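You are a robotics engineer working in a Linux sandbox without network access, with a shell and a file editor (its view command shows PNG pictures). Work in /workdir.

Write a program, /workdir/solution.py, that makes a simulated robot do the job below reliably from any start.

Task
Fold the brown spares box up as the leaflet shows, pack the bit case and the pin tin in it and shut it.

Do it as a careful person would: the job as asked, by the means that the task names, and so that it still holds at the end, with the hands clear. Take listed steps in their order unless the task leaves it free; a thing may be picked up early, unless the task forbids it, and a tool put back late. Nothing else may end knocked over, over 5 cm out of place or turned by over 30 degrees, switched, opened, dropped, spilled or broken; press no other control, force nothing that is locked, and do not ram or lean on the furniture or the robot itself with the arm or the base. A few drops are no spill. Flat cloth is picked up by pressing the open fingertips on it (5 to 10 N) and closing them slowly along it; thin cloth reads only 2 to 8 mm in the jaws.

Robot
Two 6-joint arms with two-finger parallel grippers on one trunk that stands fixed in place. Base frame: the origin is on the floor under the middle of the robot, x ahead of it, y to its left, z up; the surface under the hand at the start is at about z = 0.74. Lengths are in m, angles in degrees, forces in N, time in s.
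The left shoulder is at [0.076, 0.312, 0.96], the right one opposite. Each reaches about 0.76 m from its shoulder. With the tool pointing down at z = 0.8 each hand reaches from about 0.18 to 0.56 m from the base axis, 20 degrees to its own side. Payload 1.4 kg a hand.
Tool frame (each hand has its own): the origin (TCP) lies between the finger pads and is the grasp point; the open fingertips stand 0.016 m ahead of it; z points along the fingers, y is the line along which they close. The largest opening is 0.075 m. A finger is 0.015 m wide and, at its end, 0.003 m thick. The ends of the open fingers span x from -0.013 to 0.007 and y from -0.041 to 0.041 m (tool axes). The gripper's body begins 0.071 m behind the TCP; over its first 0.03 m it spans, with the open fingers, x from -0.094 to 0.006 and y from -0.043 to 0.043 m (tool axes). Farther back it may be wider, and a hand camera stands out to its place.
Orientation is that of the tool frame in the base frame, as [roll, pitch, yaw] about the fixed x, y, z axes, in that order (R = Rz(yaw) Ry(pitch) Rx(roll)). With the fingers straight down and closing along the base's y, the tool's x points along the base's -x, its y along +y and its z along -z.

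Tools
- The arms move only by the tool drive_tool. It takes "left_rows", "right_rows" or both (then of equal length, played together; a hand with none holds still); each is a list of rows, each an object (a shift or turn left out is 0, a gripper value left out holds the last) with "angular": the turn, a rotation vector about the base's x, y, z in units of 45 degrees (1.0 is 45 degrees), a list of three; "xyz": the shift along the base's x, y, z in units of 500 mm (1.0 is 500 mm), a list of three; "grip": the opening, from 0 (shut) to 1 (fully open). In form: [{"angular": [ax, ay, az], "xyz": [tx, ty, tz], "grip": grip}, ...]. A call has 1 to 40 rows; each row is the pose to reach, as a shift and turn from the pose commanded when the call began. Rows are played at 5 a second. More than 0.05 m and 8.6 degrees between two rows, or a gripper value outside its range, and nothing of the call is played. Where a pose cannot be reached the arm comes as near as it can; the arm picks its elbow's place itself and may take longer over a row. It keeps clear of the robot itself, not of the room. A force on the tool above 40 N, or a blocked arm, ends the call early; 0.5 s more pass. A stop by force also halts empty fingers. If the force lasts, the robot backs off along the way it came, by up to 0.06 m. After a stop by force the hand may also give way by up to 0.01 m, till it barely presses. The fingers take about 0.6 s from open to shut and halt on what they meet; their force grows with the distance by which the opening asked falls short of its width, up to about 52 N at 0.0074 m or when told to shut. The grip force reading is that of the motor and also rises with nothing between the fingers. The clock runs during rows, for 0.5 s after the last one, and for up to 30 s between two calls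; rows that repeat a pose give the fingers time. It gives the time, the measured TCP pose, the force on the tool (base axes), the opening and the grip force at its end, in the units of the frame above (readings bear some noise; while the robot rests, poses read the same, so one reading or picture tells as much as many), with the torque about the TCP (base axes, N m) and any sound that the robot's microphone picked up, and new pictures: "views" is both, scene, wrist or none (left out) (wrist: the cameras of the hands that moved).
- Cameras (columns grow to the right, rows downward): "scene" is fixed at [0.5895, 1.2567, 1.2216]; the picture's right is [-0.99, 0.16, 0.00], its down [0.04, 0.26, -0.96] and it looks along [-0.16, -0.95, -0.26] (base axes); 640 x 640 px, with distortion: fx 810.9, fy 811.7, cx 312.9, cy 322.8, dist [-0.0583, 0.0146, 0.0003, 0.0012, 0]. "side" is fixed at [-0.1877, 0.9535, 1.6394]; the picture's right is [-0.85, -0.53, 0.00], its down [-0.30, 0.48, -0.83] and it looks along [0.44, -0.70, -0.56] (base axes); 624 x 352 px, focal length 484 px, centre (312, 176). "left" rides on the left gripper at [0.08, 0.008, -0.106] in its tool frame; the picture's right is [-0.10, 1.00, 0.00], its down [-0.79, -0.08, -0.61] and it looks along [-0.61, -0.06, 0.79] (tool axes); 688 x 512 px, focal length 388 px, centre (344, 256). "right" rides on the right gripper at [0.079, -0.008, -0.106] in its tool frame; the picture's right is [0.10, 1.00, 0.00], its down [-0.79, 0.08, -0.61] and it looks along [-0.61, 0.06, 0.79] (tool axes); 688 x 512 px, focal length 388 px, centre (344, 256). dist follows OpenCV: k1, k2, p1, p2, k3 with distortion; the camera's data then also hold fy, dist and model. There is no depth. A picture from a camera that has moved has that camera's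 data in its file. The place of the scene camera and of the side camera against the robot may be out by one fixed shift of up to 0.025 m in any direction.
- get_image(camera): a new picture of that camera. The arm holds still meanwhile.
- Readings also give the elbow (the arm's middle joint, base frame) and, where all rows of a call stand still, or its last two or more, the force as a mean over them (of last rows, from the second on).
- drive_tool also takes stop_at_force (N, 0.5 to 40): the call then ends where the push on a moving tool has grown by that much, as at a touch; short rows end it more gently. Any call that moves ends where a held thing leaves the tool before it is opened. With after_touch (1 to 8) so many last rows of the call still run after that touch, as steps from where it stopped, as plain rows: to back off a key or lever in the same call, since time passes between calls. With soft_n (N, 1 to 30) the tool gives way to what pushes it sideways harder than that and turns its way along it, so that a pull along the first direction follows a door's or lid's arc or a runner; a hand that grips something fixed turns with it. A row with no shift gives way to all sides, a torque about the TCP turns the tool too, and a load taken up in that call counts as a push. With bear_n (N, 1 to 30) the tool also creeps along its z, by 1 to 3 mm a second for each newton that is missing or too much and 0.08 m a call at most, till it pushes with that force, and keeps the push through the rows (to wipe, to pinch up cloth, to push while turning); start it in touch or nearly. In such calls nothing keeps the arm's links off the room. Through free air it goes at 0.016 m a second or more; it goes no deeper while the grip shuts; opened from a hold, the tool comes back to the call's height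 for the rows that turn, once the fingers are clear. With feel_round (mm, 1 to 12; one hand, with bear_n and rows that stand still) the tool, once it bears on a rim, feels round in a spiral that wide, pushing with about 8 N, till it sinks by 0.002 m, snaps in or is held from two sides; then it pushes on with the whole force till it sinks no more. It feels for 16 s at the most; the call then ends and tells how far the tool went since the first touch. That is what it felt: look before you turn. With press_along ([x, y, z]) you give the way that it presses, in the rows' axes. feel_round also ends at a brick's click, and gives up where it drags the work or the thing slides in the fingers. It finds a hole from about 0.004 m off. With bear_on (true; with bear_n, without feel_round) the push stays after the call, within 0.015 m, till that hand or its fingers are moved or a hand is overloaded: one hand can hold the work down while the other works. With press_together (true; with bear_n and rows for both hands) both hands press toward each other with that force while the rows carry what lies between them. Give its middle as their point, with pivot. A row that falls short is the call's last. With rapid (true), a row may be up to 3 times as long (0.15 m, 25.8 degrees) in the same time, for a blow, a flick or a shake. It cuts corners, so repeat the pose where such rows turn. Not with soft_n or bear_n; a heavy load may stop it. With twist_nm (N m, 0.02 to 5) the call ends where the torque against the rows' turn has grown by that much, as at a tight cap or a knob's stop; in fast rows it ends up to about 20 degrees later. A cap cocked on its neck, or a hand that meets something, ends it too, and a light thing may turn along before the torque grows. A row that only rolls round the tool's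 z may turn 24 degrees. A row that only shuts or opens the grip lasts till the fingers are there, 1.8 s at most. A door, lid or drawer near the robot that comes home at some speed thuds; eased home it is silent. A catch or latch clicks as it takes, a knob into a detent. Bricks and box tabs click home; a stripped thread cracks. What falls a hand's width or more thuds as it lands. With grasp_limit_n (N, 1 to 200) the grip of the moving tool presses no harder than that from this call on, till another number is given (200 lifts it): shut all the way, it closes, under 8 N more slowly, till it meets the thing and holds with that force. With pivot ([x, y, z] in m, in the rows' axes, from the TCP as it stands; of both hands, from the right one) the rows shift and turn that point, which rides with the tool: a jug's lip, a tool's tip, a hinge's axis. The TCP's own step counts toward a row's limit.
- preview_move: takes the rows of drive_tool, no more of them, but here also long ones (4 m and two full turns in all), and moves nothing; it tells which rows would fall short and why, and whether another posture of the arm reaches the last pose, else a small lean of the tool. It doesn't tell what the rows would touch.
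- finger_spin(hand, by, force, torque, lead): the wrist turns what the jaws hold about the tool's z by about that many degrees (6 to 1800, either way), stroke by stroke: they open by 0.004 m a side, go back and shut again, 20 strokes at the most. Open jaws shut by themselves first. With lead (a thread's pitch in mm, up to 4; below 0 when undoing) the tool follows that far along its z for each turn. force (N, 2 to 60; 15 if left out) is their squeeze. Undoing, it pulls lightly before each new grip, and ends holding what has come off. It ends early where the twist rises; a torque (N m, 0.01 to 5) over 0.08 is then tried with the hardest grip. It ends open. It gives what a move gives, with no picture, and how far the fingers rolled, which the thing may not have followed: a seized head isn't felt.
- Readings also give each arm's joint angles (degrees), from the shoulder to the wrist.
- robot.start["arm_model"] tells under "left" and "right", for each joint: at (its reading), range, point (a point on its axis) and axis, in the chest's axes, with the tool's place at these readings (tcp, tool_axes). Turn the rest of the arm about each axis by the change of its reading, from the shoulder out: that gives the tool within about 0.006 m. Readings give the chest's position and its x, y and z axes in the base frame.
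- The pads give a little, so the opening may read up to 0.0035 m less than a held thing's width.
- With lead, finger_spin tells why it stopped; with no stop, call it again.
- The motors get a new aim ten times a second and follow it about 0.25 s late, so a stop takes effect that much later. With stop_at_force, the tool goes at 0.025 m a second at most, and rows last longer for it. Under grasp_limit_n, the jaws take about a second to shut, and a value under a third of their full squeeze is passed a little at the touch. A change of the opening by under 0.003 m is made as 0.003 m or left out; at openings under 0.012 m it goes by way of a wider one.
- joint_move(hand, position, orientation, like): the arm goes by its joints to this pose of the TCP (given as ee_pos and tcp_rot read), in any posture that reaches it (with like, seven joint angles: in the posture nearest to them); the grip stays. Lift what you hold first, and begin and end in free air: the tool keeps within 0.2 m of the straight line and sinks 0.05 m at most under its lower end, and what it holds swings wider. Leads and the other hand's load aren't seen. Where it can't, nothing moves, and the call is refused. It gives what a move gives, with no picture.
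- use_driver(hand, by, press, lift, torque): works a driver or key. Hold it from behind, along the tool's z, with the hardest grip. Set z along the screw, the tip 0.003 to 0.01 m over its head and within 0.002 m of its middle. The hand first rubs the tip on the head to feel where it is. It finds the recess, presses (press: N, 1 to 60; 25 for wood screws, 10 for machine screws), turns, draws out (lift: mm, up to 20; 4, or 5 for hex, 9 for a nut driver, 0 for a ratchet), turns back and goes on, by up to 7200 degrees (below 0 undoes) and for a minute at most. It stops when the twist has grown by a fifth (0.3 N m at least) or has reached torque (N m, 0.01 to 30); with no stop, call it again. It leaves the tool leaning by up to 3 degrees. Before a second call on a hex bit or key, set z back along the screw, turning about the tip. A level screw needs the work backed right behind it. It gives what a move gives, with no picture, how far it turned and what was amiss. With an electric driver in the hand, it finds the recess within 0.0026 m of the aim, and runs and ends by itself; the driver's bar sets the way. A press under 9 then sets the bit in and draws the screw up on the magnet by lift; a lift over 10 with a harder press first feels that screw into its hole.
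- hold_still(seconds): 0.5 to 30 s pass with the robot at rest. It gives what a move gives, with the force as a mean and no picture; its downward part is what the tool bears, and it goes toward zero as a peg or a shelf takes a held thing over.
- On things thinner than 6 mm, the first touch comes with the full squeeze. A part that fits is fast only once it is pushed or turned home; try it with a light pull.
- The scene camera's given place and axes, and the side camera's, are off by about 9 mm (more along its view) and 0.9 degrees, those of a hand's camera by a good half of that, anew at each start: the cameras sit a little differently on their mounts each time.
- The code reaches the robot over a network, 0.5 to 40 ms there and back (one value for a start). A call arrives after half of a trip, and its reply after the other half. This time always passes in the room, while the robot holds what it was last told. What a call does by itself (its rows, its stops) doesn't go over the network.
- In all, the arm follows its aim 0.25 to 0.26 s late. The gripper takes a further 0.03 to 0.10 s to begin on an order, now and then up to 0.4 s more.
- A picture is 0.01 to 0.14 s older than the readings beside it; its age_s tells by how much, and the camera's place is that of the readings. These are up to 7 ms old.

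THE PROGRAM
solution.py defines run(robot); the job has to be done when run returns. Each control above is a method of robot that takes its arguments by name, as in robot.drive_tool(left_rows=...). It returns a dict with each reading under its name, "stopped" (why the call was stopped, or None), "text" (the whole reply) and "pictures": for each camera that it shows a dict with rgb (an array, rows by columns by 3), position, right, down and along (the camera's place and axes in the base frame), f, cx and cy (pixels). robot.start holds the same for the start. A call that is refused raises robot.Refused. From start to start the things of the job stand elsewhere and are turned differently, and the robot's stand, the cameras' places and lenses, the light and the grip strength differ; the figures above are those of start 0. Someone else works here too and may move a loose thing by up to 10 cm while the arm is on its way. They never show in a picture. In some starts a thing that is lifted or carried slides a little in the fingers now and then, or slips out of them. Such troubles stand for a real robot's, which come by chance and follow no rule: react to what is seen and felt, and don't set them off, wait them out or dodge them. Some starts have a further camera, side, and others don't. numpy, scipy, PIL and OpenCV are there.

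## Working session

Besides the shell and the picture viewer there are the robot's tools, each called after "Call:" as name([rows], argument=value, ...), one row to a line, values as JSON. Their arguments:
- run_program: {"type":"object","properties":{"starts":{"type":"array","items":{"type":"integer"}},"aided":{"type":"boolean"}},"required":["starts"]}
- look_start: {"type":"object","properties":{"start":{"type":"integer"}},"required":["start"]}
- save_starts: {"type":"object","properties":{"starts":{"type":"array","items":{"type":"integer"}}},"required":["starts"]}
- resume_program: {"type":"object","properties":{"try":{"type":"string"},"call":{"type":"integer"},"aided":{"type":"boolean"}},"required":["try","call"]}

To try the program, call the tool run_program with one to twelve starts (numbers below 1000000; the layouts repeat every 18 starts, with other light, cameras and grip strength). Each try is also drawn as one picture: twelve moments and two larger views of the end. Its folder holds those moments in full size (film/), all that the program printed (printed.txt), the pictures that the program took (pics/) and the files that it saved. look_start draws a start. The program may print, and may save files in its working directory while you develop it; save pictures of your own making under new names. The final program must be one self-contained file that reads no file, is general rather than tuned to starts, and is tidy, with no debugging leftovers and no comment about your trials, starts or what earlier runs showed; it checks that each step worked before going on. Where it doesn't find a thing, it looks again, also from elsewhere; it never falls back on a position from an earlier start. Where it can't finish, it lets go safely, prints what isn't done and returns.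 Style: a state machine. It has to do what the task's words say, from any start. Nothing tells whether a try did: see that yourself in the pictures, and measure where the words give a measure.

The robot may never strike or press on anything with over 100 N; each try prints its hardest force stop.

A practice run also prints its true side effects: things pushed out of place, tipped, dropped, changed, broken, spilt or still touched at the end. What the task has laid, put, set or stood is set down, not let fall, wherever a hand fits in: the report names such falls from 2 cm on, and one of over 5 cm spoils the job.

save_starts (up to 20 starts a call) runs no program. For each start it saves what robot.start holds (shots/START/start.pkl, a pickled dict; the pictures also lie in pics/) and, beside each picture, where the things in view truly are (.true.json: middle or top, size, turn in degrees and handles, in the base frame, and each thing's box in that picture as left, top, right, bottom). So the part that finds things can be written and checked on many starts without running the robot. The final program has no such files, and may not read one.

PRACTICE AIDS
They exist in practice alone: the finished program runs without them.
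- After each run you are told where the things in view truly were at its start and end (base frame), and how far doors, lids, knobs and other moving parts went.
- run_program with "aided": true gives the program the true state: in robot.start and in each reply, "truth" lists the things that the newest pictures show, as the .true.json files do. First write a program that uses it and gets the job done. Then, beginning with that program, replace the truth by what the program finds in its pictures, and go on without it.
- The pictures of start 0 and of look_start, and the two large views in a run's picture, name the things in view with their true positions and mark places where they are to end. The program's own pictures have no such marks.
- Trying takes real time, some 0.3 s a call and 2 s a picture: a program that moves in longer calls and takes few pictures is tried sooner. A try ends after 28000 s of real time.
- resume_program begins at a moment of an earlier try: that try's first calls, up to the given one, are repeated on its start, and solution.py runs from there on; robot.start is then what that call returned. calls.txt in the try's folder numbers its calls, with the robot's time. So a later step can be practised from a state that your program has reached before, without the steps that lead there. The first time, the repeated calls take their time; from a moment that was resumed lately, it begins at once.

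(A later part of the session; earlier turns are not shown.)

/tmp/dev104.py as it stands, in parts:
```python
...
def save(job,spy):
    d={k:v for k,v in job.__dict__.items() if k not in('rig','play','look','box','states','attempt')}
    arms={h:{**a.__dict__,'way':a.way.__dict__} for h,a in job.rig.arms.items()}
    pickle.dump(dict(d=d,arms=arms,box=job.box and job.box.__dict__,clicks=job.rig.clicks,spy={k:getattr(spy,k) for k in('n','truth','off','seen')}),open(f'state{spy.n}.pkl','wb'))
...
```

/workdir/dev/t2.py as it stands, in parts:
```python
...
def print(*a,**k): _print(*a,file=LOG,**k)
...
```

```bash
cd /workdir && python3 - <<'E'
import cv2,numpy as np
fs=['084_left','099_left','103_left','112_left','126_left','130_left','141_left','146_left','148_left','152_left','161_left','175_left']
ims=[]
for f in fs:
    im=cv2.imread(f'runs/129_start224/pics/{f}.png'); im=cv2.resize(im,None,fx=0.6,fy=0.6)
    cv2.putText(im,f,(2,14),0,0.5,(0,0,255),1); ims.append(im)
cv2.imwrite('/tmp/v.png',np.vstack([np.hstack(ims[i:i+4]) for i in range(0,12,4)]))
E
cat src/2_arm.py
```

```text
# ---------------------------------------------------------------- arms

JOINTS, ELBOW = [0, 1, 3, 4, 5, 6], 2
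JOINT_STIFFNESS = np.array([80.0, 80.0, 80.0, 10.0, 10.0, 10.0])  # N m / rad
JOINT_PLAY = 0.004                     # rad by which friction makes a joint trail
JOINT_SAG = np.array([0.0, 0.024, 0.03, 0.11, 0.13, 0.1])         # rad for each m of the hand's lever
HAND_WEIGHT = (-0.02, 0.0, -0.113)     # where the hand's weight acts, tool frame
WIDE = 75.0                            # the largest opening, mm
FULL_GRIP = 200                        # lifts the limit on the grip's force
TIP = np.array([-0.002, 0.0, 0.016])   # between the fingertips, tool frame
PLATFORM = (0.19, 0.855)               # the robot's deck lies behind this x and below this z


@dataclass(frozen=True)
class Way:
    """A waypoint: the true tool pose, the opening (mm), and the force (base axes)
    that the tool is to exert at `point` (tool frame)."""
    pose: np.ndarray
    opening: float = 0.0
    push: np.ndarray = field(default_factory=lambda: np.zeros(3))
    point: np.ndarray = field(default_factory=TIP.copy)

    def moved(self, motion):
        return replace(self, pose=motion @ self.pose)

    def up(self, mm):
        return self.moved(pose(p=Z * mm * MM))

    def back(self, mm):
        return replace(self, pose=self.pose @ pose(p=-Z * mm * MM))

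    def opened(self, mm):
        return replace(self, opening=mm)

    def pressing(self, newtons):
        return replace(self, push=-Z * newtons)

    def toward(self, other, s):
        return Way(blend(self.pose, other.pose, s), self.opening + s * (other.opening - self.opening),
                   self.push + s * (other.push - self.push), self.point + s * (other.point - self.point))

    def hull(self):
        """Points on the gripper's body, wrist, camera and fingers, base frame."""
        points = list(product(np.linspace(-94, 6, 7), np.linspace(-43, 43, 6), (-71, -101)))
        points += [(32 * cos(a), 32 * sin(a), z) for a in range(0, 360, 45) for z in (-120, -150, -180, -210)]
        points += product((65, 95), (-15, 15), (-121, -91))
        for back in np.linspace(0, 87, 8):
            thick = 3 + min(0.38 * back, 25)
            points += [(x, e * (self.opening / 2 + y), 16 - back) for e in (1, -1) for y in (0, thick)
                       for x in np.linspace(-8 - min(0.7 * back, 45), 5, 3)]
        return apply(self.pose, np.array(points) * MM)


def touch(frame, spot, rot, opening=0.0, push=(0, 0, 0), at=(0, 0, 0)):
    """The waypoint that brings the point `at` (mm from between the fingertips, tool axes)
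    to `spot` (mm). Spot, orientation and push are given in `frame`."""
    point = TIP + np.array(at) * MM
    return Way(frame @ pose(rot, np.array(spot) * MM - rot @ point), opening, frame[:3, :3] @ push, point)


def camera_pose(picture):
    axes = np.array([picture["right"], picture["down"], picture["along"]]).T
    return pose(squared(axes), picture["position"])


class Arm:
    """One arm: its kinematics, its calibration and what it was last told.
    `read` poses are those of the motors, `true` poses are calibrated."""

    def __init__(self, start, side):
        self.side, self.sign, self.casts = side, SIDES[side], []
        model, chest = start["arm_model"][side], np.array(start["chest position"])
        self.q0 = np.radians(np.array(model["at"])[JOINTS])
        self.limits = np.radians(np.array(model["range"])[JOINTS])
        self.points = np.array(model["point"])[JOINTS] + chest
        self.axes = np.array([unit(a) for a in np.array(model["axis"])[JOINTS]])
        self.tool0 = pose(squared(np.array(model["tool_axes"]).T), model["tcp"] + chest)
        self.calibrate(np.zeros(18))
        self.take(start)
        self.mount = inv(self.read) @ camera_pose(start["pictures"][side])
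        self.settle()

    def calibrate(self, errors):
        """Adopt the errors of the camera's mount, of the joints' zeros and of the arm's foot, six each."""
        self.mount_error, self.offsets = twist(errors[:6]), errors[6:12]
        self.foot_error = pose(p=self.points[0]) @ twist(errors[12:]) @ pose(p=-self.points[0])

    def take(self, reply):
        key = self.side + "_"
        rot = Rotation.from_euler("xyz", reply[key + "tcp_rot"], degrees=True)
        self.read = pose(rot.as_matrix(), reply[key + "ee_pos"])
        self.joints = list(reply[key + "joint angles"])
        self.q = np.radians(np.array(self.joints)[JOINTS])
        self.opening, self.squeeze = reply[key + "grip_width"] / MM, reply[key + "gripper_force"]

    def settle(self):
        """Take the measured pose as the commanded one."""
        self.command, self.way, self.adrift = self.read, Way(self.tool, self.opening), False
        self.aim, self.lead = self.reach(self.way, self.q)[0], np.zeros(6)

    def chain(self, q):
        """Tool pose, joint axes and joint points for joint angles q."""
        r, p, axes, points = np.eye(3), np.zeros(3), [], []
        for axis, point, angle in zip(self.axes, self.points, q - self.q0):
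            axes.append(r @ axis)
            points.append(r @ point + p)
            step = expm(axis * angle)
            p = p + r @ (point - step @ point)
            r = r @ step
        return pose(r, p) @ self.tool0, np.array(axes), np.array(points)

    def fk(self, q):
        return self.chain(q)[0]

    def ik(self, target, q=None):
        """Joint angles for a pose and their margin to the limits (degrees; < 0: out of reach)."""
        if q is None:
            q = [-self.sign * np.radians(self.facing(target[:3, 3])), 0.6, 1.0, 1.0, 1.57, 0.0]
        q, weight = np.array(q, float), np.array([1, 1, 1, 0.2, 0.2, 0.2])
        for _ in range(25):
            t, axes, points = self.chain(q)
            error = np.r_[target[:3, 3] - t[:3, 3], logm(target[:3, :3] @ t[:3, :3].T)]
            if np.abs(error).max() < 2e-5:
                q[5] = np.radians(wrap(np.degrees(q[5])))
                read = q - self.offsets
                return q, np.degrees(min((read - self.limits[:, 0]).min(), (self.limits[:, 1] - read).min()))
            jac = np.vstack([np.cross(axes, t[:3, 3] - points).T, axes.T]) * weight[:, None]
            step = np.linalg.solve(jac.T @ jac + 1e-6 * np.eye(6), jac.T @ (error * weight))
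            q += step * min(1, 0.5 / np.abs(step).max())
        return q, -90.0

    def reach(self, way, q=None):
        """The true joint angles for a waypoint, and their margin."""
        return self.ik(inv(self.foot_error) @ way.pose, q)

    def torques(self, q, point, force):
        """The joint torques of a force (base axes) at a point of the tool."""
        t, axes, points = self.chain(q)
        return (np.cross(apply(t, point) - points, force) * axes).sum(1)

    def misreading(self, q):
        """By how much the true joint angles exceed the motors' readings."""
        return self.offsets + JOINT_SAG * self.torques(q, HAND_WEIGHT, -Z)

    def truly(self, q):
        """The true tool pose at the joint readings q."""
        return self.foot_error @ self.fk(q + self.misreading(q))

    def facing(self, point):
        """The bearing of a point from the arm's foot."""
        return bearing(point[:2] - self.points[0, :2])

    def read_joints(self, read):
        return self.ik(read, self.q)[0]

    @property
    def tool(self):
        return self.truly(self.read_joints(self.read))

    def eye(self, q):
        """The true camera pose at the joint readings q."""
        return self.truly(q) @ self.mount @ self.mount_error

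    def commands(self, ways):
        """The poses to command along these waypoints: the soft joints are led by
        their play and wound up by the torque that the push takes."""
        poses, aim, lead = [], self.aim, self.lead
        for way in ways:
            q, margin = self.reach(way, aim)
            if margin < -5:
                raise Trouble(f"the {self.side} hand cannot reach")
            lead, aim = np.clip(lead + 2 * (q - aim), -JOINT_PLAY, JOINT_PLAY), q
            wind_up = self.torques(q, way.point, way.push) / JOINT_STIFFNESS
            poses.append((self.fk(q - self.misreading(q - self.offsets) + lead + wind_up), way, aim, lead))
        return poses

    def row(self, command, opening):
        return {"xyz": list((command[:3, 3] - self.command[:3, 3]) / 0.5),
                "angular": list(np.degrees(logm(command[:3, :3] @ self.command[:3, :3].T)) / 45),
                "grip": float(np.clip(opening / WIDE, 0, 1))}


class Rig:
    """Both arms, moved along waypoints."""

    def __init__(self, robot):
        self.robot, self.clicks = robot, 0
        self.arms = {side: Arm(robot.start, side) for side in SIDES}

    def __getitem__(self, side):
        return self.arms[side]

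    def rows(self, paths, speed, spin):
        """Waypoints at 5 a second; hands pass their n-th waypoints together."""
        now, rows = {side: self[side].way for side in paths}, {side: [] for side in paths}
        for i in range(max(map(len, paths.values()))):
            then, seconds = {side: path[min(i, len(path) - 1)] for side, path in paths.items()}, 0.2
            for a, b in zip(now.values(), then.values()):
                distance, angle = gap(a.pose, b.pose)
                seconds = max(seconds, distance / speed, angle / spin, abs(a.opening - b.opening) / 125,
                              np.linalg.norm(a.push - b.push) / 12.5)
            count = int(np.ceil(seconds * 5 - 1e-6))
            for side in paths:
                rows[side] += [now[side].toward(then[side], (j + 1) / count) for j in range(count)]
            now = then
        return rows

    def play(self, paths, speed=0.1, spin=35, hold=0.2, carrying=False, **options):
        """Move along the paths (side -> waypoints) and rest for `hold` seconds."""
        todo = self.rows(paths, speed, spin)
        todo = {side: self[side].commands(ways + ways[-1:] * round(hold * 5)) for side, ways in todo.items()}
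        while count := min(40, *map(len, todo.values())):
            rows = {side + "_rows": [self[side].row(step[0], step[1].opening) for step in steps[:count]]
                    for side, steps in todo.items()}
            reply = self.call(self.robot.drive_tool, **rows, **options)
            lost = not carrying and re.search(r"row (\d+).*held thing left", reply["stopped"] or "")
            if reply["stopped"] and not lost:
                raise Trouble(reply["stopped"])
            self.note_shortfall(reply["text"])
            if lost:
                row = min(count, int(lost.group(1)))
                return self.go_on({side: [step[1] for step in steps[row - 1:]] for side, steps in todo.items()})
            for side, steps in todo.items():
                arm = self[side]
                arm.command, arm.way, arm.aim, arm.lead = steps[count - 1]
                del steps[:count]

    def go_on(self, paths):
        """Card also leaves the jaws by design. The stop that follows leaves both hands slack,
        so they take up their pushes again and finish the move; its caller reads the opening."""
        paths = {side: paths.get(side, [arm.way]) for side, arm in self.arms.items()}
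        for side, arm in self.arms.items():
            arm.settle()
            arm.way, arm.adrift = arm.way.opened(paths[side][0].opening), True
        self.play(paths, 0.2, hold=0)

    def note_shortfall(self, text):
        """Rows may fall a little short. That holds both hands back, so their commands are to be taken anew."""
        for side, report in re.findall(r"(left|right) hand out of reach(.*)", text):
            misses = np.array(re.findall(r"short by ([\d.]+) m and ([\d.]+)", report), float)
            if not len(misses) or (misses > (0.012, 10)).any():
                raise Shortfall(f"the {side} hand fell short")
            for arm in self.arms.values():
                arm.adrift = True

    def call(self, control, **arguments):
        try:
            reply = control(**arguments)
        except self.robot.Refused as refusal:
            raise Trouble(f"refused: {refusal}")
        for arm in self.arms.values():
            arm.take(reply)
        self.clicks += "click" in reply["text"]
        return reply

    def relax(self, *sides):
        """Command the hands to where they are, so that they don't push and their commands are known."""
        for side in sides:
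            arm = self[side]
            read, angles = arm.read, Rotation.from_matrix(arm.read[:3, :3]).as_euler("xyz", degrees=True)
            self.call(self.robot.joint_move, hand=side, position=list(read[:3, 3]), orientation=list(angles),
                      like=arm.joints)
            arm.settle()
            arm.command = read

    def reset(self, *sides):
        """Relax those of the hands whose commands are not known."""
        self.relax(*(side for side in sides if self[side].adrift))

    def view(self, side):
        arm, picture = self[side], self.robot.get_image(camera=side)["pictures"][side]
        return View(picture, arm, arm.read_joints(camera_pose(picture) @ inv(arm.mount)))
```

View /tmp/v.png

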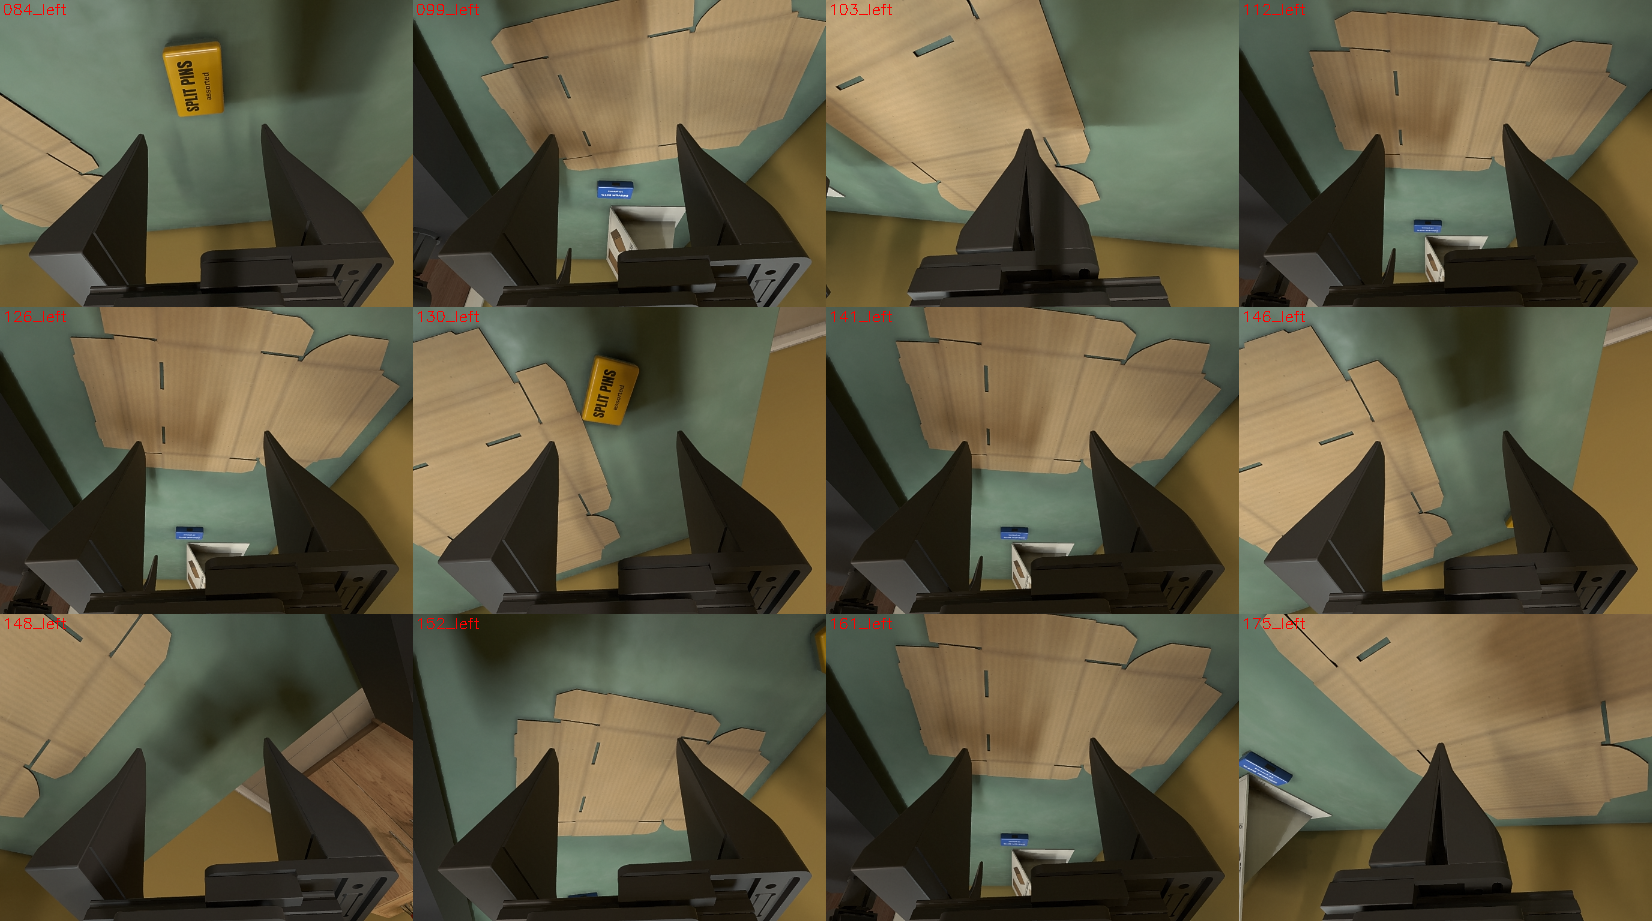

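```bash
cd /workdir && cat src/5_base.py
```

```text
# ---------------------------------------------------------------- keeping track

HEAD_ROOM = 1.01   # nothing on the table is higher than this
ARM_ERRORS = np.repeat((0.005, 0.007, 0.01, 0.035, 0.006, 0.005), 3)   # their usual sizes, as in Arm.calibrate


def parked(side):
    return Way(pose(hand(0, 28), (0.24, SIDES[side] * 0.32, 1.05)), WIDE)


def viewpoint(target, heading, out, height, roll=0.0):
    """The hand's waypoint for a picture of `target` from `out` short of it and `height` above it."""
    rot = hand(heading, bearing((height, out)) - 26) @ turn(Z, roll)
    eye = np.r_[target[:2], TABLE + height] - turn(Z, heading) @ X * out
    return Way(pose(rot, eye - rot @ (0.08, 0, -0.106)), WIDE)


def between(ways, spacing=0.025):
    """The waypoints with others put in between them."""
    dense = ways[:1]
    for a, b in zip(ways, ways[1:]):
        distance, angle = gap(a.pose, b.pose)
        count = int(max(distance / spacing, angle / 15)) + 1
        dense += [a.toward(b, (i + 1) / count) for i in range(count)]
    return dense


def apart(a, b):
    distance, angle = gap(a, b)
    return distance > 0.018 or angle > 8


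class Bench:
    """The robot at its table: what it knows of the room, the box and the items, and how it finds out."""

    def __init__(self, robot):
        self.rig, self.box, self.items = Rig(robot), None, {}
        self.play = self.rig.play
        x, y = MAP_FROM[:, None, None] + np.indices(MAP_SHAPE) * CELL
        self.room = distance_to((x > 0.65) | (x > 0.29) & (y < -0.19))
        self.calibrated, self.blank, self.sights, self.fit = False, None, [], np.zeros(3 + 2 * len(ARM_ERRORS))
        self.doubted, self.rng = None, np.random.default_rng(0)

    @property
    def latched(self):
        """Whether the front's tabs have been heard to click."""
        return self.rig.clicks > 0

    def inside(self, name):
        """Whether the item lies within the box's walls."""
        if name not in self.items or self.box["top"] < 30:
            return False
        u, v, _ = apply(inv(self.box.pose), self.items[name][:3, 3]) / MM
        return abs(u) < FOLD and abs(v) < SIDE_FOLD

    def note_box(self, box):
        """Take this to be the box now; what lies in it has gone along."""
        for name in filter(self.inside, ITEMS):
            self.items[name] = box.pose @ inv(self.box.pose) @ self.items[name]
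        self.box = box

    def obstacles(self, but=None):
        """Points on the box and on the items, except the one named."""
        points = [self.box.edges()[0]] if self.box else [np.zeros((1, 3))]
        for name, where in self.items.items():
            if name != but:
                grid = product(np.linspace(-0.5, 0.5, 8), np.linspace(-0.5, 0.5, 6), (0.5, 1))
                points.append(apply(where, np.array(list(grid)) * ITEMS[name] * MM))
        return cKDTree(np.vstack(points))

    def leeway(self, points):
        """How far the points keep from the deck and from the ground plan of what stands in the room (m)."""
        x, _, z = points.T
        return min(np.maximum(x - PLATFORM[0], z - PLATFORM[1]).min() + 0.008, z.min() - TABLE + 0.01,
                   np.maximum(look_up(self.room, points), z - HEAD_ROOM).min())

    def fits(self, side, ways, avoid=None, leeway=0.008):
        """Whether the hand can follow these waypoints clear of the room and of the points to avoid."""
        q = None
        for way in between(ways):
            points = way.hull()
            if self.leeway(points) < leeway or avoid is not None and avoid.query(points)[0].min() < 0.007:
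                return False
            q, margin = self.rig[side].reach(way, q)
            if margin < 3 or q[ELBOW] < np.radians(20):
                return False
        return True

    def risen(self, side, mm=0):
        """The hand's waypoint, free of any push, so much higher."""
        return self.rig[side].way.pressing(0).up(mm)

    def lift(self, *sides, by=70):
        self.play({side: [self.risen(side), self.risen(side, 10), self.risen(side, by)] for side in sides}, 0.12)

    def homeward(self, side, way, mm):
        return way.moved(pose(p=turn(Z, self.rig[side].facing(way.pose[:3, 3])) @ X * -mm * MM))

    def route(self, side, goal):
        """Waypoints to the goal through free air: straight if that is clear, else over the top."""
        def overhead(way):
            foot, facing = self.rig[side].points[0, :2], self.rig[side].facing(way.pose[:3, 3])
            spot = foot + unit(way.pose[:2, 3] - foot) * min(np.linalg.norm(way.pose[:2, 3] - foot), 0.44)
            return Way(pose(hand(facing, 25), (*spot, 1.04)), way.opening)

        now, avoid = self.risen(side), self.obstacles()
        rise = max(0, min(TABLE + 0.15, goal.pose[2, 3]) - now.pose[2, 3]) / MM
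        starts = (self.homeward(side, now.up(rise), mm) for mm in (0, 30, 60))
        start = next((way for way in starts if self.rig[side].reach(way)[1] > 0), now)
        leeway = min(0.012, self.leeway(start.hull()), self.leeway(goal.hull())) - 0.004
        for via in ([], [overhead(goal)], [overhead(start)]):
            if self.fits(side, between([start, *via, goal])[1:-1], avoid, leeway):
                return [start, *via, goal]
        return [start, overhead(start), overhead(goal), goal]

    def travel(self, ways):
        """Bring the hands to these waypoints; one that ends a little off starts afresh from there."""
        for _ in range(2):
            self.rig.reset(*ways)
            self.play({side: self.route(side, way) for side, way in ways.items()}, 0.2, hold=0.4)
            misses = {side: gap(self.rig[side].tool, way.pose)[0] for side, way in ways.items()}
            if max(misses.values()) > 0.025:
                raise Shortfall("a hand has not arrived")
            ways = {side: ways[side] for side, miss in misses.items() if miss > 0.007}
            if not ways:
                return
            self.rig.relax(*ways)

    def confirm(self, side):
        """See from where this hand is that the box has not been moved.
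        A doubt that a proper look has settled is not raised again at once."""
        settled = self.doubted is not None and not apart(self.doubted, self.box.pose)
        moved = not settled and apart(match(self.box, [self.rig.view(side)], step=32)[0].pose, self.box.pose)
        self.doubted = self.box.pose if moved else None
        if moved:
            raise Trouble("the box is not where it was")

    def approach(self, ways):
        """Travel to waypoints over the box, and have the first hand look at it from there."""
        self.travel(ways)
        self.confirm(next(iter(ways)))

    def haul(self, tracks, newtons):
        """Press fingertips on a thing and take it along their tracks. The soft arms trail, so they are led on."""
        paths = {side: [track[0], track[0].pressing(newtons)] for side, track in tracks.items()}
        for side, track in tracks.items():
            for a, b in zip(track, track[1:]):
                push = newtons * (0.55 * unit(b.pose[:3, 3] - a.pose[:3, 3]) - Z)
                paths[side] += [replace(a.toward(b, s), push=push) for s in (0.2, 1)]
        self.play({side: [track[0].up(12)] for side, track in tracks.items()}, 0.15)
        self.play(paths, 0.06)
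        for _ in range(3):
            lags = {side: (path[-1].pose - self.rig[side].tool)[:3, 3] * (1, 1, 0) for side, path in paths.items()}
            if max(map(np.linalg.norm, lags.values())) < 0.003:
                break
            self.play({side: [replace(self.rig[side].way, push=self.rig[side].way.push + np.clip(250 * lag, -2, 2))]
                       for side, lag in lags.items()})
        self.play({side: [path[-1].pressing(newtons), path[-1].pressing(0), path[-1].pressing(0).up(15)]
                   for side, path in paths.items()}, 0.06)

    def park(self, *sides):
        self.travel({side: parked(side) for side in sides})

    def survey(self):
        """Pictures of the whole table."""
        views = []
        for x, y in ((0.27, 0.30), (0.30, 0.13)):
            self.travel({side: Way(pose(hand(0, 8), (x, e * y, 1.04)), WIDE) for side, e in SIDES.items()})
            views += [self.rig.view(side) for side in SIDES]
        return views

    def posture(self, side, box, roll):
        """A waypoint, drawn at random, from which the hand sees the blank with its wrist rolled about so far."""
        arm, rng = self.rig[side], self.rng
        for _ in range(120):
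            target = apply(box.pose, (rng.uniform(-0.02, 0.08), 0, 0))
            rot = (turn(Z, arm.facing(target)) @ turn(Y, -rng.uniform(0, 32)) @ turn(X, rng.uniform(-25, 25))
                   @ turn(Z, arm.sign * roll * rng.uniform(0.8, 1)) @ DOWN)
            eye = target - rot @ (-0.38, 0, 0.92) * rng.uniform(0.21, 0.31)
            way = Way(pose(rot, eye - rot @ (0.08, 0, -0.106)), WIDE)
            x, y, z = way.pose[:3, 3]
            if z > TABLE + 0.07 and arm.sign * y > -0.12 and x > 0.22 and self.fits(side, [way, arm.way]):
                return way

    def blank_views(self, side, box):
        """Pictures of the flat blank from postures that between them move every joint,
        each with the blank's pose as it sees it."""
        sights, rolls = [], (0, -40, -75, -100, -20, 35, 70, 100, 30)
        for count, roll in enumerate(rolls * 2):
            if count >= len(rolls) and len(sights) >= 7:
                break
            if way := self.posture(side, box, roll):
                try:
                    self.play({side: [way]}, 0.2, hold=0.4)
                except Shortfall:
                    self.rig.relax(side)
                view = self.rig.view(side)
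                found, borders, share = refine(match(box, [view])[0], [view], free=range(6),
                                               reaches=(24, 14, 8, 5, 3, 3))
                if borders > 100 and share > 0.92:
                    sights.append((view, inv(view.eye) @ found.pose))
        return sights

    def calibrate(self):
        """Find the blank, calibrate the arms on it and map the room."""
        box = search(Box(np.eye(4)), self.survey())
        if box is None:
            raise Trouble("no blank in sight")
        sights = []
        for side in ("right", "left"):
            self.park(OTHER[side])
            sights += self.blank_views(side, box)
        if min(sum(view.arm is self.rig[side] for view, _ in sights) for side in SIDES) < 5:
            raise Trouble("too few good pictures of the blank")
        self.box, self.blank = box, box.pose
        self.sights = [(view.arm.side, view.q, seen) for view, seen in sights]
        self.box = box.at(self.fit_arms())
        for view, _ in sights:
            view.eye = view.arm.eye(view.q)
        self.map_room([view for view, _ in sights] + self.survey())
        self.calibrated = True

    def fit_arms(self, touches=()):
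        """Adopt the errors of the arms that make all pictures of the blank agree, and that put the fingertips
        on top of it at the touches (side, joint readings). Gives the pose that the blank had in the pictures."""
        def blank(x):
            return self.blank @ twist((x[0], x[1], 0, 0, 0, x[2]))

        def residuals(x):
            for arm, errors in zip(self.rig.arms.values(), x[3:].reshape(2, 18)):
                arm.calibrate(errors)
            misses = [[apply(self.rig[side].truly(q), TIP)[2] - TABLE - CARD * MM for side, q in touches]]
            for side, q, seen in self.sights:
                miss = seen @ inv(blank(x)) @ self.rig[side].eye(q)
                turned = logm(miss[:3, :3])
                misses += [miss[:3, 3] + np.cross(turned, (0, 0, 0.15)), turned * 0.19]
            return np.concatenate(misses) / 0.0005

        for spare in (2, 1, 0):
            fit = robust_fit(residuals, np.r_[0.05, 0.05, 0.1, ARM_ERRORS, ARM_ERRORS])
            misfits = np.abs(residuals(fit)[len(touches):]).reshape(-1, 6).mean(1)
            if not spare or touches or misfits.max() < 3:
                break
            del self.sights[misfits.argmax()]
        if misfits.mean() < 1.5:
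            self.fit = fit
        residuals(self.fit)
        for arm in self.rig.arms.values():
            arm.way = replace(arm.way, pose=arm.truly(arm.read_joints(arm.command)))
        if self.fit is not fit:
            raise Trouble("the pictures of the blank disagree")
        return blank(fit)

    def map_room(self, views):
        """Note the items, and take as free only what shows bare table, the blank or an item."""
        for name in ITEMS:
            self.note_item(name, views)
        loose = self.box.solids() + [item_solid(name, where) for name, where in self.items.items()]
        free = np.any([view.mapped(view.table) for view in views], 0) | (distance_to(footprint(loose)) < 0.012)
        free[:round((0.28 - MAP_FROM[0]) / CELL)] = True
        self.room = distance_to(cv2.morphologyEx((~free).astype(np.uint8), cv2.MORPH_OPEN, np.ones((9, 9))) > 0)

    def note_item(self, name, views):
        """Note the item's pose from the picture that shows it best. Gives the misfit there (mm)."""
        found = [item for item in (find_item(name, view) for view in views) if item]
        where, misfit = min(found, key=lambda item: item[1], default=(None, np.inf))
        if misfit < 30:
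            self.items[name] = where
        return misfit

    def lookouts(self, side):
        """The waypoints from which this hand can look at the box, the best first."""
        e, target = SIDES[side], apply(self.box.pose, (0.015, 0, 0))
        ways = (viewpoint(target + Y * e * aside, -e * heading, out, height) for heading, out, height, aside in
                ((78, 0.215, 0.27, 0), (55, 0.2, 0.3, 0.04), (95, 0.2, 0.31, 0.03), (30, 0.15, 0.31, 0.07)))
        return (way for way in ways if self.fits(side, [way]))

    def look(self, expected=None, sides=SIDES):
        """Find the box again, how its lid stands, and how far the creases are bent that were to come
        to the expected angles."""
        raised_lid = {name: self.box[name] for name in ("back", "lid") if self.box["back"] > 20}
        expected, views = {**raised_lid, **(expected or {})}, []
        self.box = self.box.at(on_table(*self.box.pose[:2, 3], yaw_of(self.box.pose)))
        lookouts = {side: self.lookouts(side) for side in sides}
        for attempt in range(3):
            ways = {side: way for side in sides if (way := next(lookouts[side], None))}
            if ways:
                self.travel(ways)
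                views += [self.rig.view(side) for side in ways]
            if attempt == 2 and len(sides) == 2:
                views += self.survey()
            guesses = [self.box.bent(expected), self.box] if expected else [self.box]
            if attempt:
                guesses += [found for guess in guesses if (found := search(guess, views))]
            box, borders, share = fitted(guesses, views, expected)
            if borders > 60 * len(sides) and share > 0.7:
                self.note_box(box)
                self.check_front(views)
                for name in ITEMS:
                    self.glimpse(name, views)
                return views
        raise Trouble("the box is not to be seen")

    def check_front(self, views):
        """Forget the tabs' clicks if the front is seen to have sprung open again."""
        if self.latched:
            upright, sprung = (match(self.box.bent(angles), views, step=4)[1] for angles in (ROLLED, SPRUNG))
            if sprung > upright + 200:
                self.box, self.rig.clicks = self.box.bent(SPRUNG), 0

    def glimpse(self, name, views):
        """Note the item's pose if one of the pictures shows all of it."""
        known = dict(self.items)
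        if self.note_item(name, views) > 8:
            self.items = known
```

```bash
cd /workdir && cat > solution.py <<'E'
def run(robot):
    print(robot.start["text"])
    from PIL import Image
    for cam in ("scene", "side", "left", "right"):
        try:
            Image.fromarray(robot.get_image(camera=cam)["pictures"][cam]["rgb"]).save(f"blk_{cam}.png")
        except Exception as e:
            print(cam, e)
E
```

```text
(no output)
```

Call:
resume_program(try="129_start224", call=110)

```text
start 224: the program ran to its end; ended at 171 s after 4 calls; force stops 0; side effects: none; picture: runs/130_start224/film.png
truly, at the start (base frame, m): brown spares box middle [0.364, -0.104, 0.741], turned -73.0 degrees; bit case middle [0.421, -0.27, 0.749], turned -177.0 degrees; brown spares box inside top [0.366, -0.104, 0.743], turned -73.0 degrees; pin tin middle [0.326, 0.193, 0.749], turned 176.0 degrees; brown spares box right front ear middle [0.317, -0.237, 0.741], turned to -0.0 degrees (shut 90.0, open 0.0); brown spares box right side middle [0.398, -0.212, 0.741], turned to 0.0 degrees (shut 90.0, open 0.0); brown spares box front wall middle [0.285, -0.129, 0.741], turned to -0.0 degrees (shut 90.0, open 0.0); brown spares box wall top middle [0.261, -0.137, 0.741], turned to -0.0 degrees (shut 90.0, open 0.0); brown spares box inner wall middle [0.238, -0.144, 0.741], turned to 0.0 degrees (shut 90.0, open 0.0); brown spares box left front ear middle [0.249, -0.022, 0.741], turned to -0.0 degrees (shut 90.0, open 0.0); brown spares box left side middle [0.33, 0.004, 0.741], turned to 0.0 degrees (shut 90.0, open 0.0); brown spares box right back ear middle [0.477, -0.187, 0.741], turned to 0.0 degrees (shut 90.0, open 0.0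); brown spares box back wall middle [0.444, -0.079, 0.741], turned to -0.0 degrees (shut 90.0, open 0.0); brown spares box left back ear middle [0.409, 0.028, 0.741], turned to 0.0 degrees (shut 90.0, open 0.0); brown spares box right lid wing middle [0.551, -0.153, 0.741], turned to 0.0 degrees (shut 90.0, open 0.0); brown spares box lid middle [0.518, -0.056, 0.741], turned to -0.0 degrees (shut 90.0, open 0.0)
truly, at the end (base frame, m): brown spares box middle [0.381, 0.09, 0.742], turned -90.0 degrees; bit case middle [0.388, -0.313, 0.749], turned -179.0 degrees; brown spares box inside top [0.383, 0.09, 0.743], turned -90.0 degrees; pin tin middle [0.576, 0.343, 0.749], turned 148.0 degrees; brown spares box left lid wing middle [0.545, 0.193, 0.742], turned to 0.0 degrees (shut 90.0, open 0.0); brown spares box left back ear middle [0.464, 0.203, 0.742], turned to 1.3 degrees (shut 90.0, open 0.0); brown spares box left side middle [0.381, 0.203, 0.741], turned to -0.0 degrees (shut 90.0, open 0.0); brown spares box lid middle [0.543, 0.09, 0.742], turned to 0.0 degrees (shut 90.0, open 0.0); brown spares box lid flap middle [0.616, 0.09, 0.742], turned to 0.0 degrees (shut 90.0, open 0.0); brown spares box back wall middle [0.465, 0.09, 0.742], turned to -0.0 degrees (shut 90.0, open 0.0); brown spares box left front ear middle [0.296, 0.203, 0.742], turned to 0.9 degrees (shut 90.0, open 0.0); brown spares box right lid wing middle [0.545, -0.013, 0.742], turned to 0.1 degrees (shut 90.0, open 0.0); brown spares box front wall middle [0.298, 0.09, 0.742], turned to 0.2 degrees (shut 90.0, open 0.0); brown spares box right back ear middle [0.464, -0.023, 0.742], turned to 0.7 degrees (shut 90.0, open 0.0); brown spares box wall top middle [0.273, 0.09, 0.742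], turned to -0.0 degrees (shut 90.0, open 0.0); brown spares box inner wall middle [0.249, 0.09, 0.742], turned to -0.0 degrees (shut 90.0, open 0.0)
truly, parts that move: brown spares box right front ear turns from 90 (shut) to 0 (open) degrees: -0 at the start, -0 to 0.5 on the way, 0.5 at the end; brown spares box right side turns from 90 (shut) to 0 (open) degrees: 0 at the start, 0 to 0.2 on the way, -0 at the end; brown spares box front wall turns from 90 (shut) to 0 (open) degrees: -0 at the start, -0 to 0.3 on the way, 0.2 at the end; brown spares box wall top turns from 90 (shut) to 0 (open) degrees: -0 at the start, -0 to -0 on the way, -0 at the end; brown spares box inner wall turns from 90 (shut) to 0 (open) degrees: 0 at the start, 0 to 0 on the way, -0 at the end; brown spares box left front ear turns from 90 (shut) to 0 (open) degrees: -0 at the start, -0 to 0.9 on the way, 0.9 at the end; brown spares box left side turns from 90 (shut) to 0 (open) degrees: 0 at the start, -0.1 to 0 on the way, -0 at the end; brown spares box right back ear turns from 90 (shut) to 0 (open) degrees: 0 at the start, 0 to 0.7 on the way, 0.7 at the end
t: 170.6
left_ee_pos: [0.565, 0.343, 0.7752]
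left_tcp_rot: [160.9, 8.1, 171.0]
left_force: [0.0, -0.4, 0.2]
left_moment: [-0.03, 0.03, 0.0]
left_grip_width: 0.0
left_gripper_force: 35.8
left_joint angles: [1.6, 65.3, 0.0, 52.4, 51.8, 107.9, -7.8]
left_elbow: [0.3197, 0.2929, 1.0698]
right_ee_pos: [0.2364, -0.3217, 1.0472]
right_tcp_rot: [-179.9, 26.9, 180.0]
right_force: [0.1, 0.6, -0.5]
right_moment: [0.03, -0.01, -0.01]
right_grip_width: 0.0751
right_gripper_force: 0.1
right_joint angles: [-8.7, -32.8, 0.0, 113.3, 72.9, 86.2, -7.7]
right_elbow: [-0.062, -0.2812, 1.182]
left joints allow a turn about the tool's z of: [110.0, -130.0]
the left forearm leant on something, up to 26 N
chest position: [0.0, -0.0001, 0.9599]
chest axes: [[1.0, 0.0, 0.0], [0.0, 1.0, 0.0], [0.0, 0.0, 1.0]]
head pan, tilt: [-7.6, 64.1]
stops so far: 1
stopped in row 30 (left hand): the arm was blocked (forearm on something outside); the commanded pose is now the measured one
```

```bash
cd /workdir && cp /tmp/final_129.py solution.py && ls runs | tail -2
```

```text
129_start227
130_start224
```

```bash
cd /workdir && ls runs/130_start224 runs/130_start224/pics | head -30; python3 - <<'E'
import cv2,numpy as np,glob
fs=sorted(glob.glob('/workdir/runs/130_start224/blk_*.png'))
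print(fs)
ims=[cv2.imread(f) for f in fs]
ims=[cv2.resize(i,None,fx=600/i.shape[0],fy=600/i.shape[0]) for i in ims]
W=max(i.shape[1] for i in ims)
ims=[np.pad(i,((0,0),(0,W-i.shape[1]),(0,0))) for i in ims]
while len(ims)%2: ims.append(ims[0]*0)
cv2.imwrite('/tmp/v.png',np.vstack([np.hstack(ims[i:i+2]) for i in range(0,len(ims),2)]))
E
```

```text
runs/130_start224:
blk_left.png
blk_right.png
blk_scene.png
blk_side.png
calls.txt
film
film.png
pics
printed.txt
solution.py

runs/130_start224/pics:
135_scene.json
135_scene.png
136_side.json
136_side.png
137_left.json
137_left.png
138_right.json
138_right.png
['/workdir/runs/130_start224/blk_left.png', '/workdir/runs/130_start224/blk_right.png', '/workdir/runs/130_start224/blk_scene.png', '/workdir/runs/130_start224/blk_side.png']
```

View /tmp/v.png

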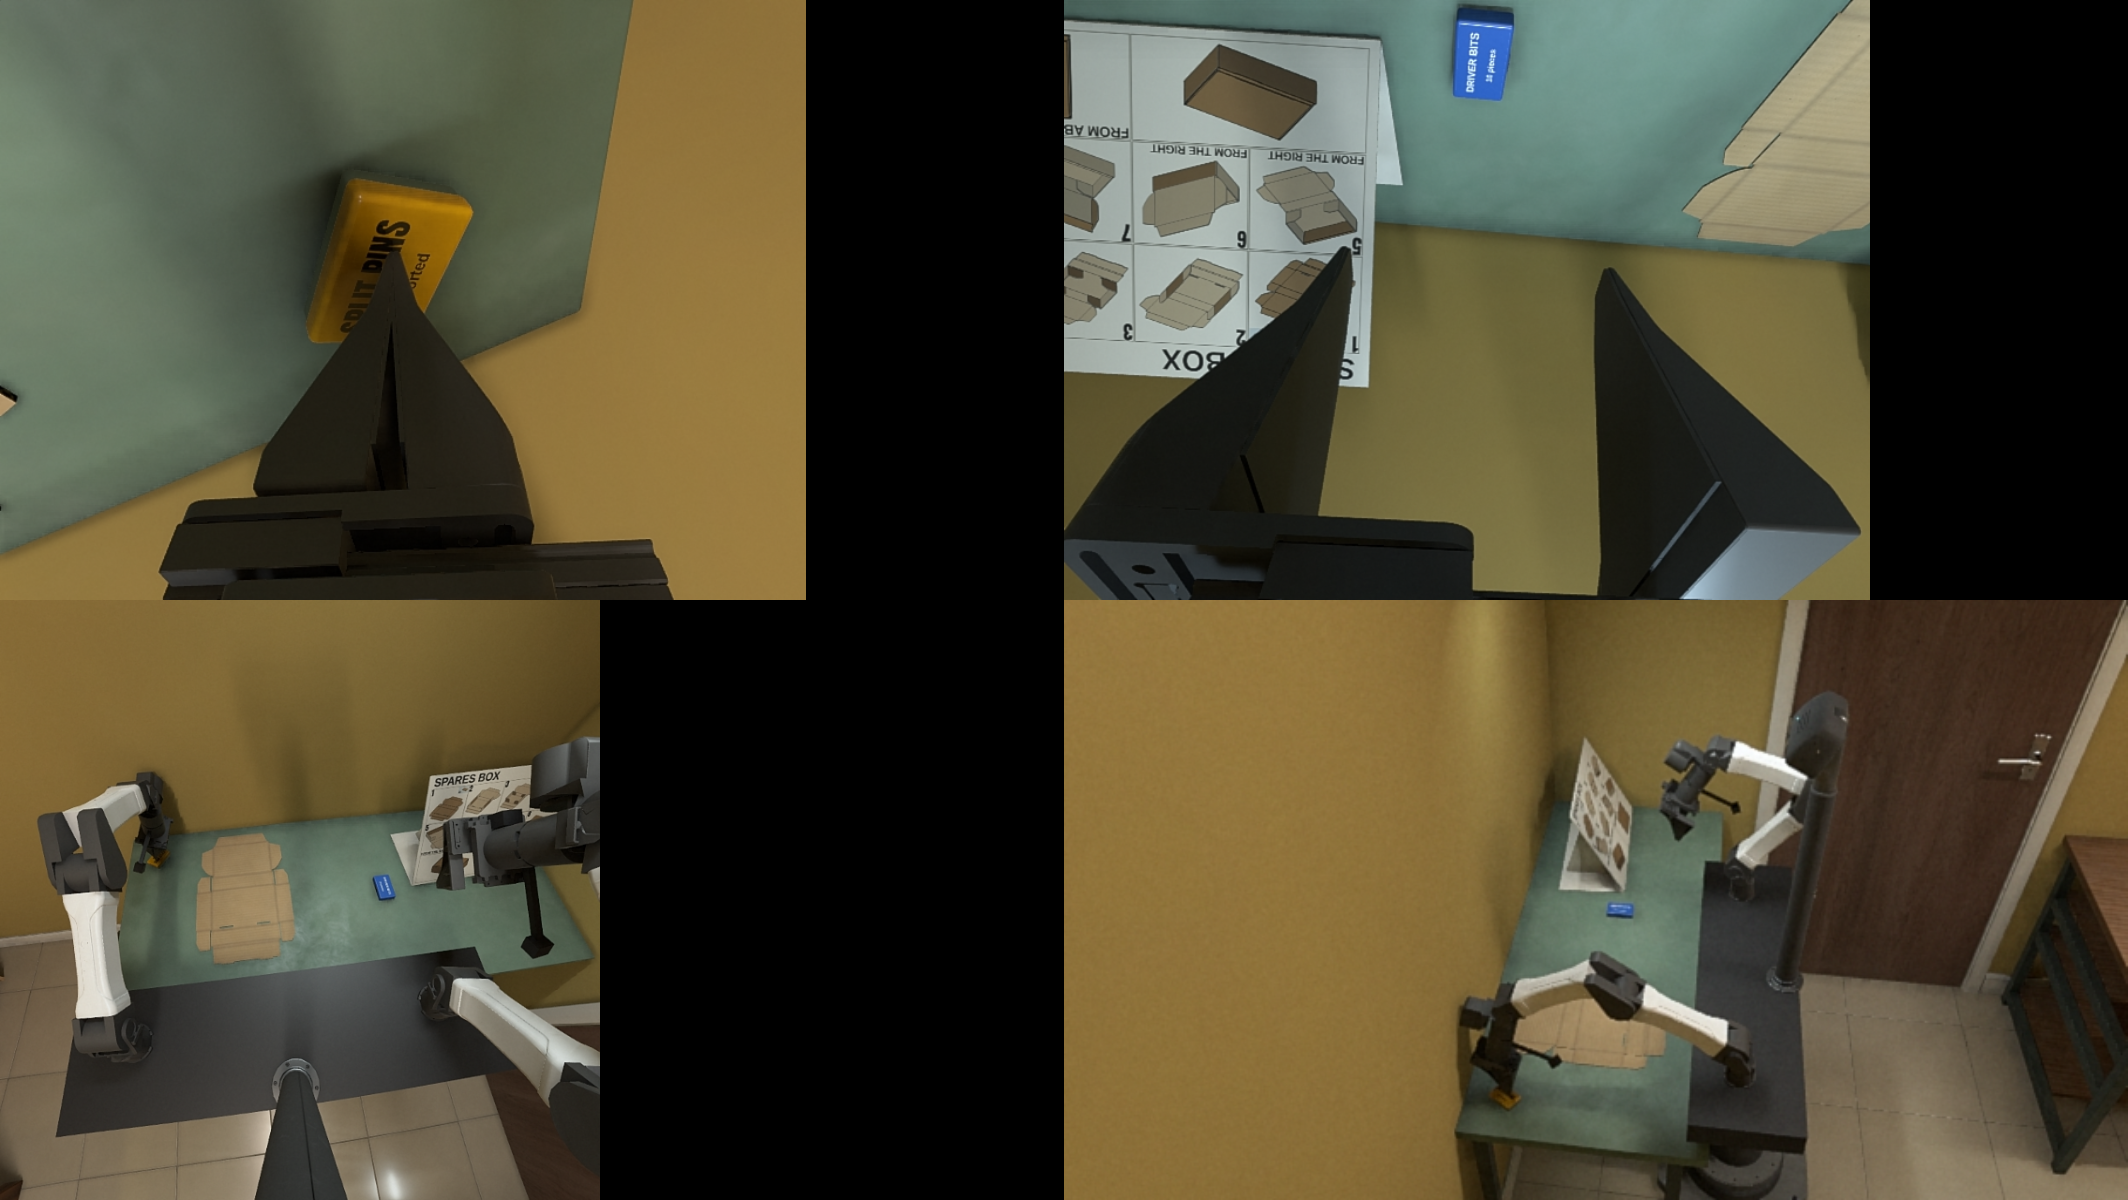

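```bash
cd /workdir && grep -l "leant" runs/*/printed.txt | head -20; grep -h "forearm\|blocked" runs/*/printed.txt | sed 's/row [0-9]*//' | cut -c1-140 | sort | uniq -c | sort -rn | head; cat src/1_math.py; cat runs/130_start224/pics/136_side.json; cat dev/mk.sh dev/go.sh; ls dev; ls shots | head -50 | tr '\n' ' '
```

```text
runs/130_start224/printed.txt
      1 the left forearm leant on something, up to 26 N
      1 stopped in  (left hand): the arm was blocked (forearm on something outside); the commanded pose is now the measured one
      1   trouble: stopped in  (left hand): the arm was blocked (forearm on something outside); the commanded pose is now the measured one
"""Fold the spares box, pack the bit case and the pin tin in it and shut it.

The hand cameras are calibrated on the flat blank and then follow a hinged model
of the box. The job is a state machine: every state has a test on what was last
seen and felt, and the first state whose test fails is the one to run.
"""
import re
from collections import Counter
from contextlib import suppress
from dataclasses import dataclass, field, replace
from functools import partial
from itertools import islice, permutations, product
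from typing import Callable

import cv2
import numpy as np
from scipy.ndimage import map_coordinates
from scipy.spatial import cKDTree
from scipy.spatial.transform import Rotation

MM = 1e-3
TABLE = 0.74
SIDES = {"left": 1, "right": -1}
OTHER = {"left": "right", "right": "left"}
X, Y, Z = np.eye(3)
DOWN = np.diag([-1.0, 1.0, -1.0])


class Trouble(Exception):
    """A step did not go as planned."""


class Shortfall(Trouble):
    """A hand has not got as far as it was sent."""


# ---------------------------------------------------------------- geometry

def unit(v):
    v = np.asarray(v, float)
    return v / np.linalg.norm(v)


def sin(degrees):
    return np.sin(np.radians(degrees))


def cos(degrees):
    return np.cos(np.radians(degrees))


def bearing(v):
    return np.degrees(np.arctan2(v[1], v[0]))


def wrap(degrees):
    return (degrees + 180) % 360 - 180


def expm(v):
    """Rotation matrix of a rotation vector."""
    return cv2.Rodrigues(np.array(v, float))[0]


def logm(r):
    return Rotation.from_matrix(r).as_rotvec()


def turn(axis, degrees):
    return expm(unit(axis) * np.radians(degrees))


def squared(m):
    u, _, v = np.linalg.svd(m)
    return u @ v


def pose(r=None, p=(0, 0, 0)):
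    t = np.eye(4)
    if r is not None:
        t[:3, :3] = r
    t[:3, 3] = p
    return t


def inv(t):
    return pose(t[:3, :3].T, -t[:3, :3].T @ t[:3, 3])


def apply(t, points):
    return np.asarray(points, float) @ t[:3, :3].T + t[:3, 3]


def twist(x):
    return pose(expm(x[3:6]), x[:3])


def about(point, axis, degrees):
    """The motion that turns space about a line."""
    r = turn(axis, degrees)
    return pose(r, point - r @ point)


def blend(a, b, s):
    r = expm(s * logm(b[:3, :3] @ a[:3, :3].T)) @ a[:3, :3]
    return pose(r, a[:3, 3] + s * (b[:3, 3] - a[:3, 3]))


def gap(a, b):
    """Distance (m) and angle (degrees) between two poses."""
    return (np.linalg.norm(a[:3, 3] - b[:3, 3]),
            np.degrees(np.linalg.norm(logm(a[:3, :3] @ b[:3, :3].T))))


def robust_fit(residuals, spread):
    """The parameters, expected within `spread` of zero, that make the residuals least; outliers count less."""
    x = np.zeros(len(spread))
    for step in range(6):
        misses = residuals(x)
        if step < 2:
            rates = np.array([(residuals(x + nudge) - misses) / 1e-5 for nudge in np.eye(len(x)) * 1e-5])
        weighted = rates / (1 + (step >= 2) * (misses / 3) ** 2)
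        x = x - np.linalg.solve(weighted @ rates.T + np.diag(spread ** -2), weighted @ misses + x / spread ** 2)
    return x


def on_table(x, y, yaw=0.0):
    return pose(turn(Z, yaw), (x, y, TABLE))


def yaw_of(t):
    return bearing(t[:2, 0])


def hand(heading, lean=0.0, toward=None):
    """Tool orientation: fingers down, the camera looking along `heading`, then
    leant so that the tips point `lean` degrees to the bearing `toward`."""
    axis = np.cross(turn(Z, heading if toward is None else toward) @ X, Z)
    return turn(axis, lean) @ turn(Z, heading) @ DOWN


{"position": [0.184, 1.4097, 2.3237], "right": [-0.99, -0.1413, 0.0], "down": [-0.0949, 0.6646, -0.7412], "along": [0.1047, -0.7337, -0.6713], "f": 483.6, "cx": 312.0, "cy": 176.0, "age_s": 0.104}cd /workdir; cat src/[1-9]_*.py "$@" > solution.py
# usage: go.sh STOP MAXT [run state-call]
cd /workdir; R=None; [ -n "$3" ] && R="'$(ls -d /workdir/runs/$3*|tail -1)/state$4.pkl'"
echo "VERBOSE=${V:-True}; STOP='$1'; MAXT=$2; RESUME=$R; SCENE=${SCENE:-False}" > dev/cfg.py; sh dev/mk.sh dev/w.py dev/cfg.py dev/t2.py $X
6_fold_forks.py
6_fold_twist.py
__pycache__
a.py
b.sh
cal2.py
cal3.py
cal4.py
cal5.py
calfit.py
cfg.py
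collect.py
d.py
dry.py
dry2.py
e.py
easels.pkl
flat.py
go.sh
it.py
kin.py
lg.sh
lib0.py
looks.py
marg.py
mk.sh
mont.py
moved.py
o.py
off.py
ov.py
p1_math.py
p2_arm.py
p3_box.py
plans.py
prev.py
q.py
r.py
single.py
split.py
st.py
steps.py
sw.py
t1.py
t2.py
top.py
tr.sh
w.py
x.py
x_rig.py
z.py
0 1 10 11 12 13 14 15 155 16 165 17 2 22 23 24 25 26 27 28 29 3 31 32 34 35 36 37 38 39 4 40 41 42 5 6 7 8 9 
```

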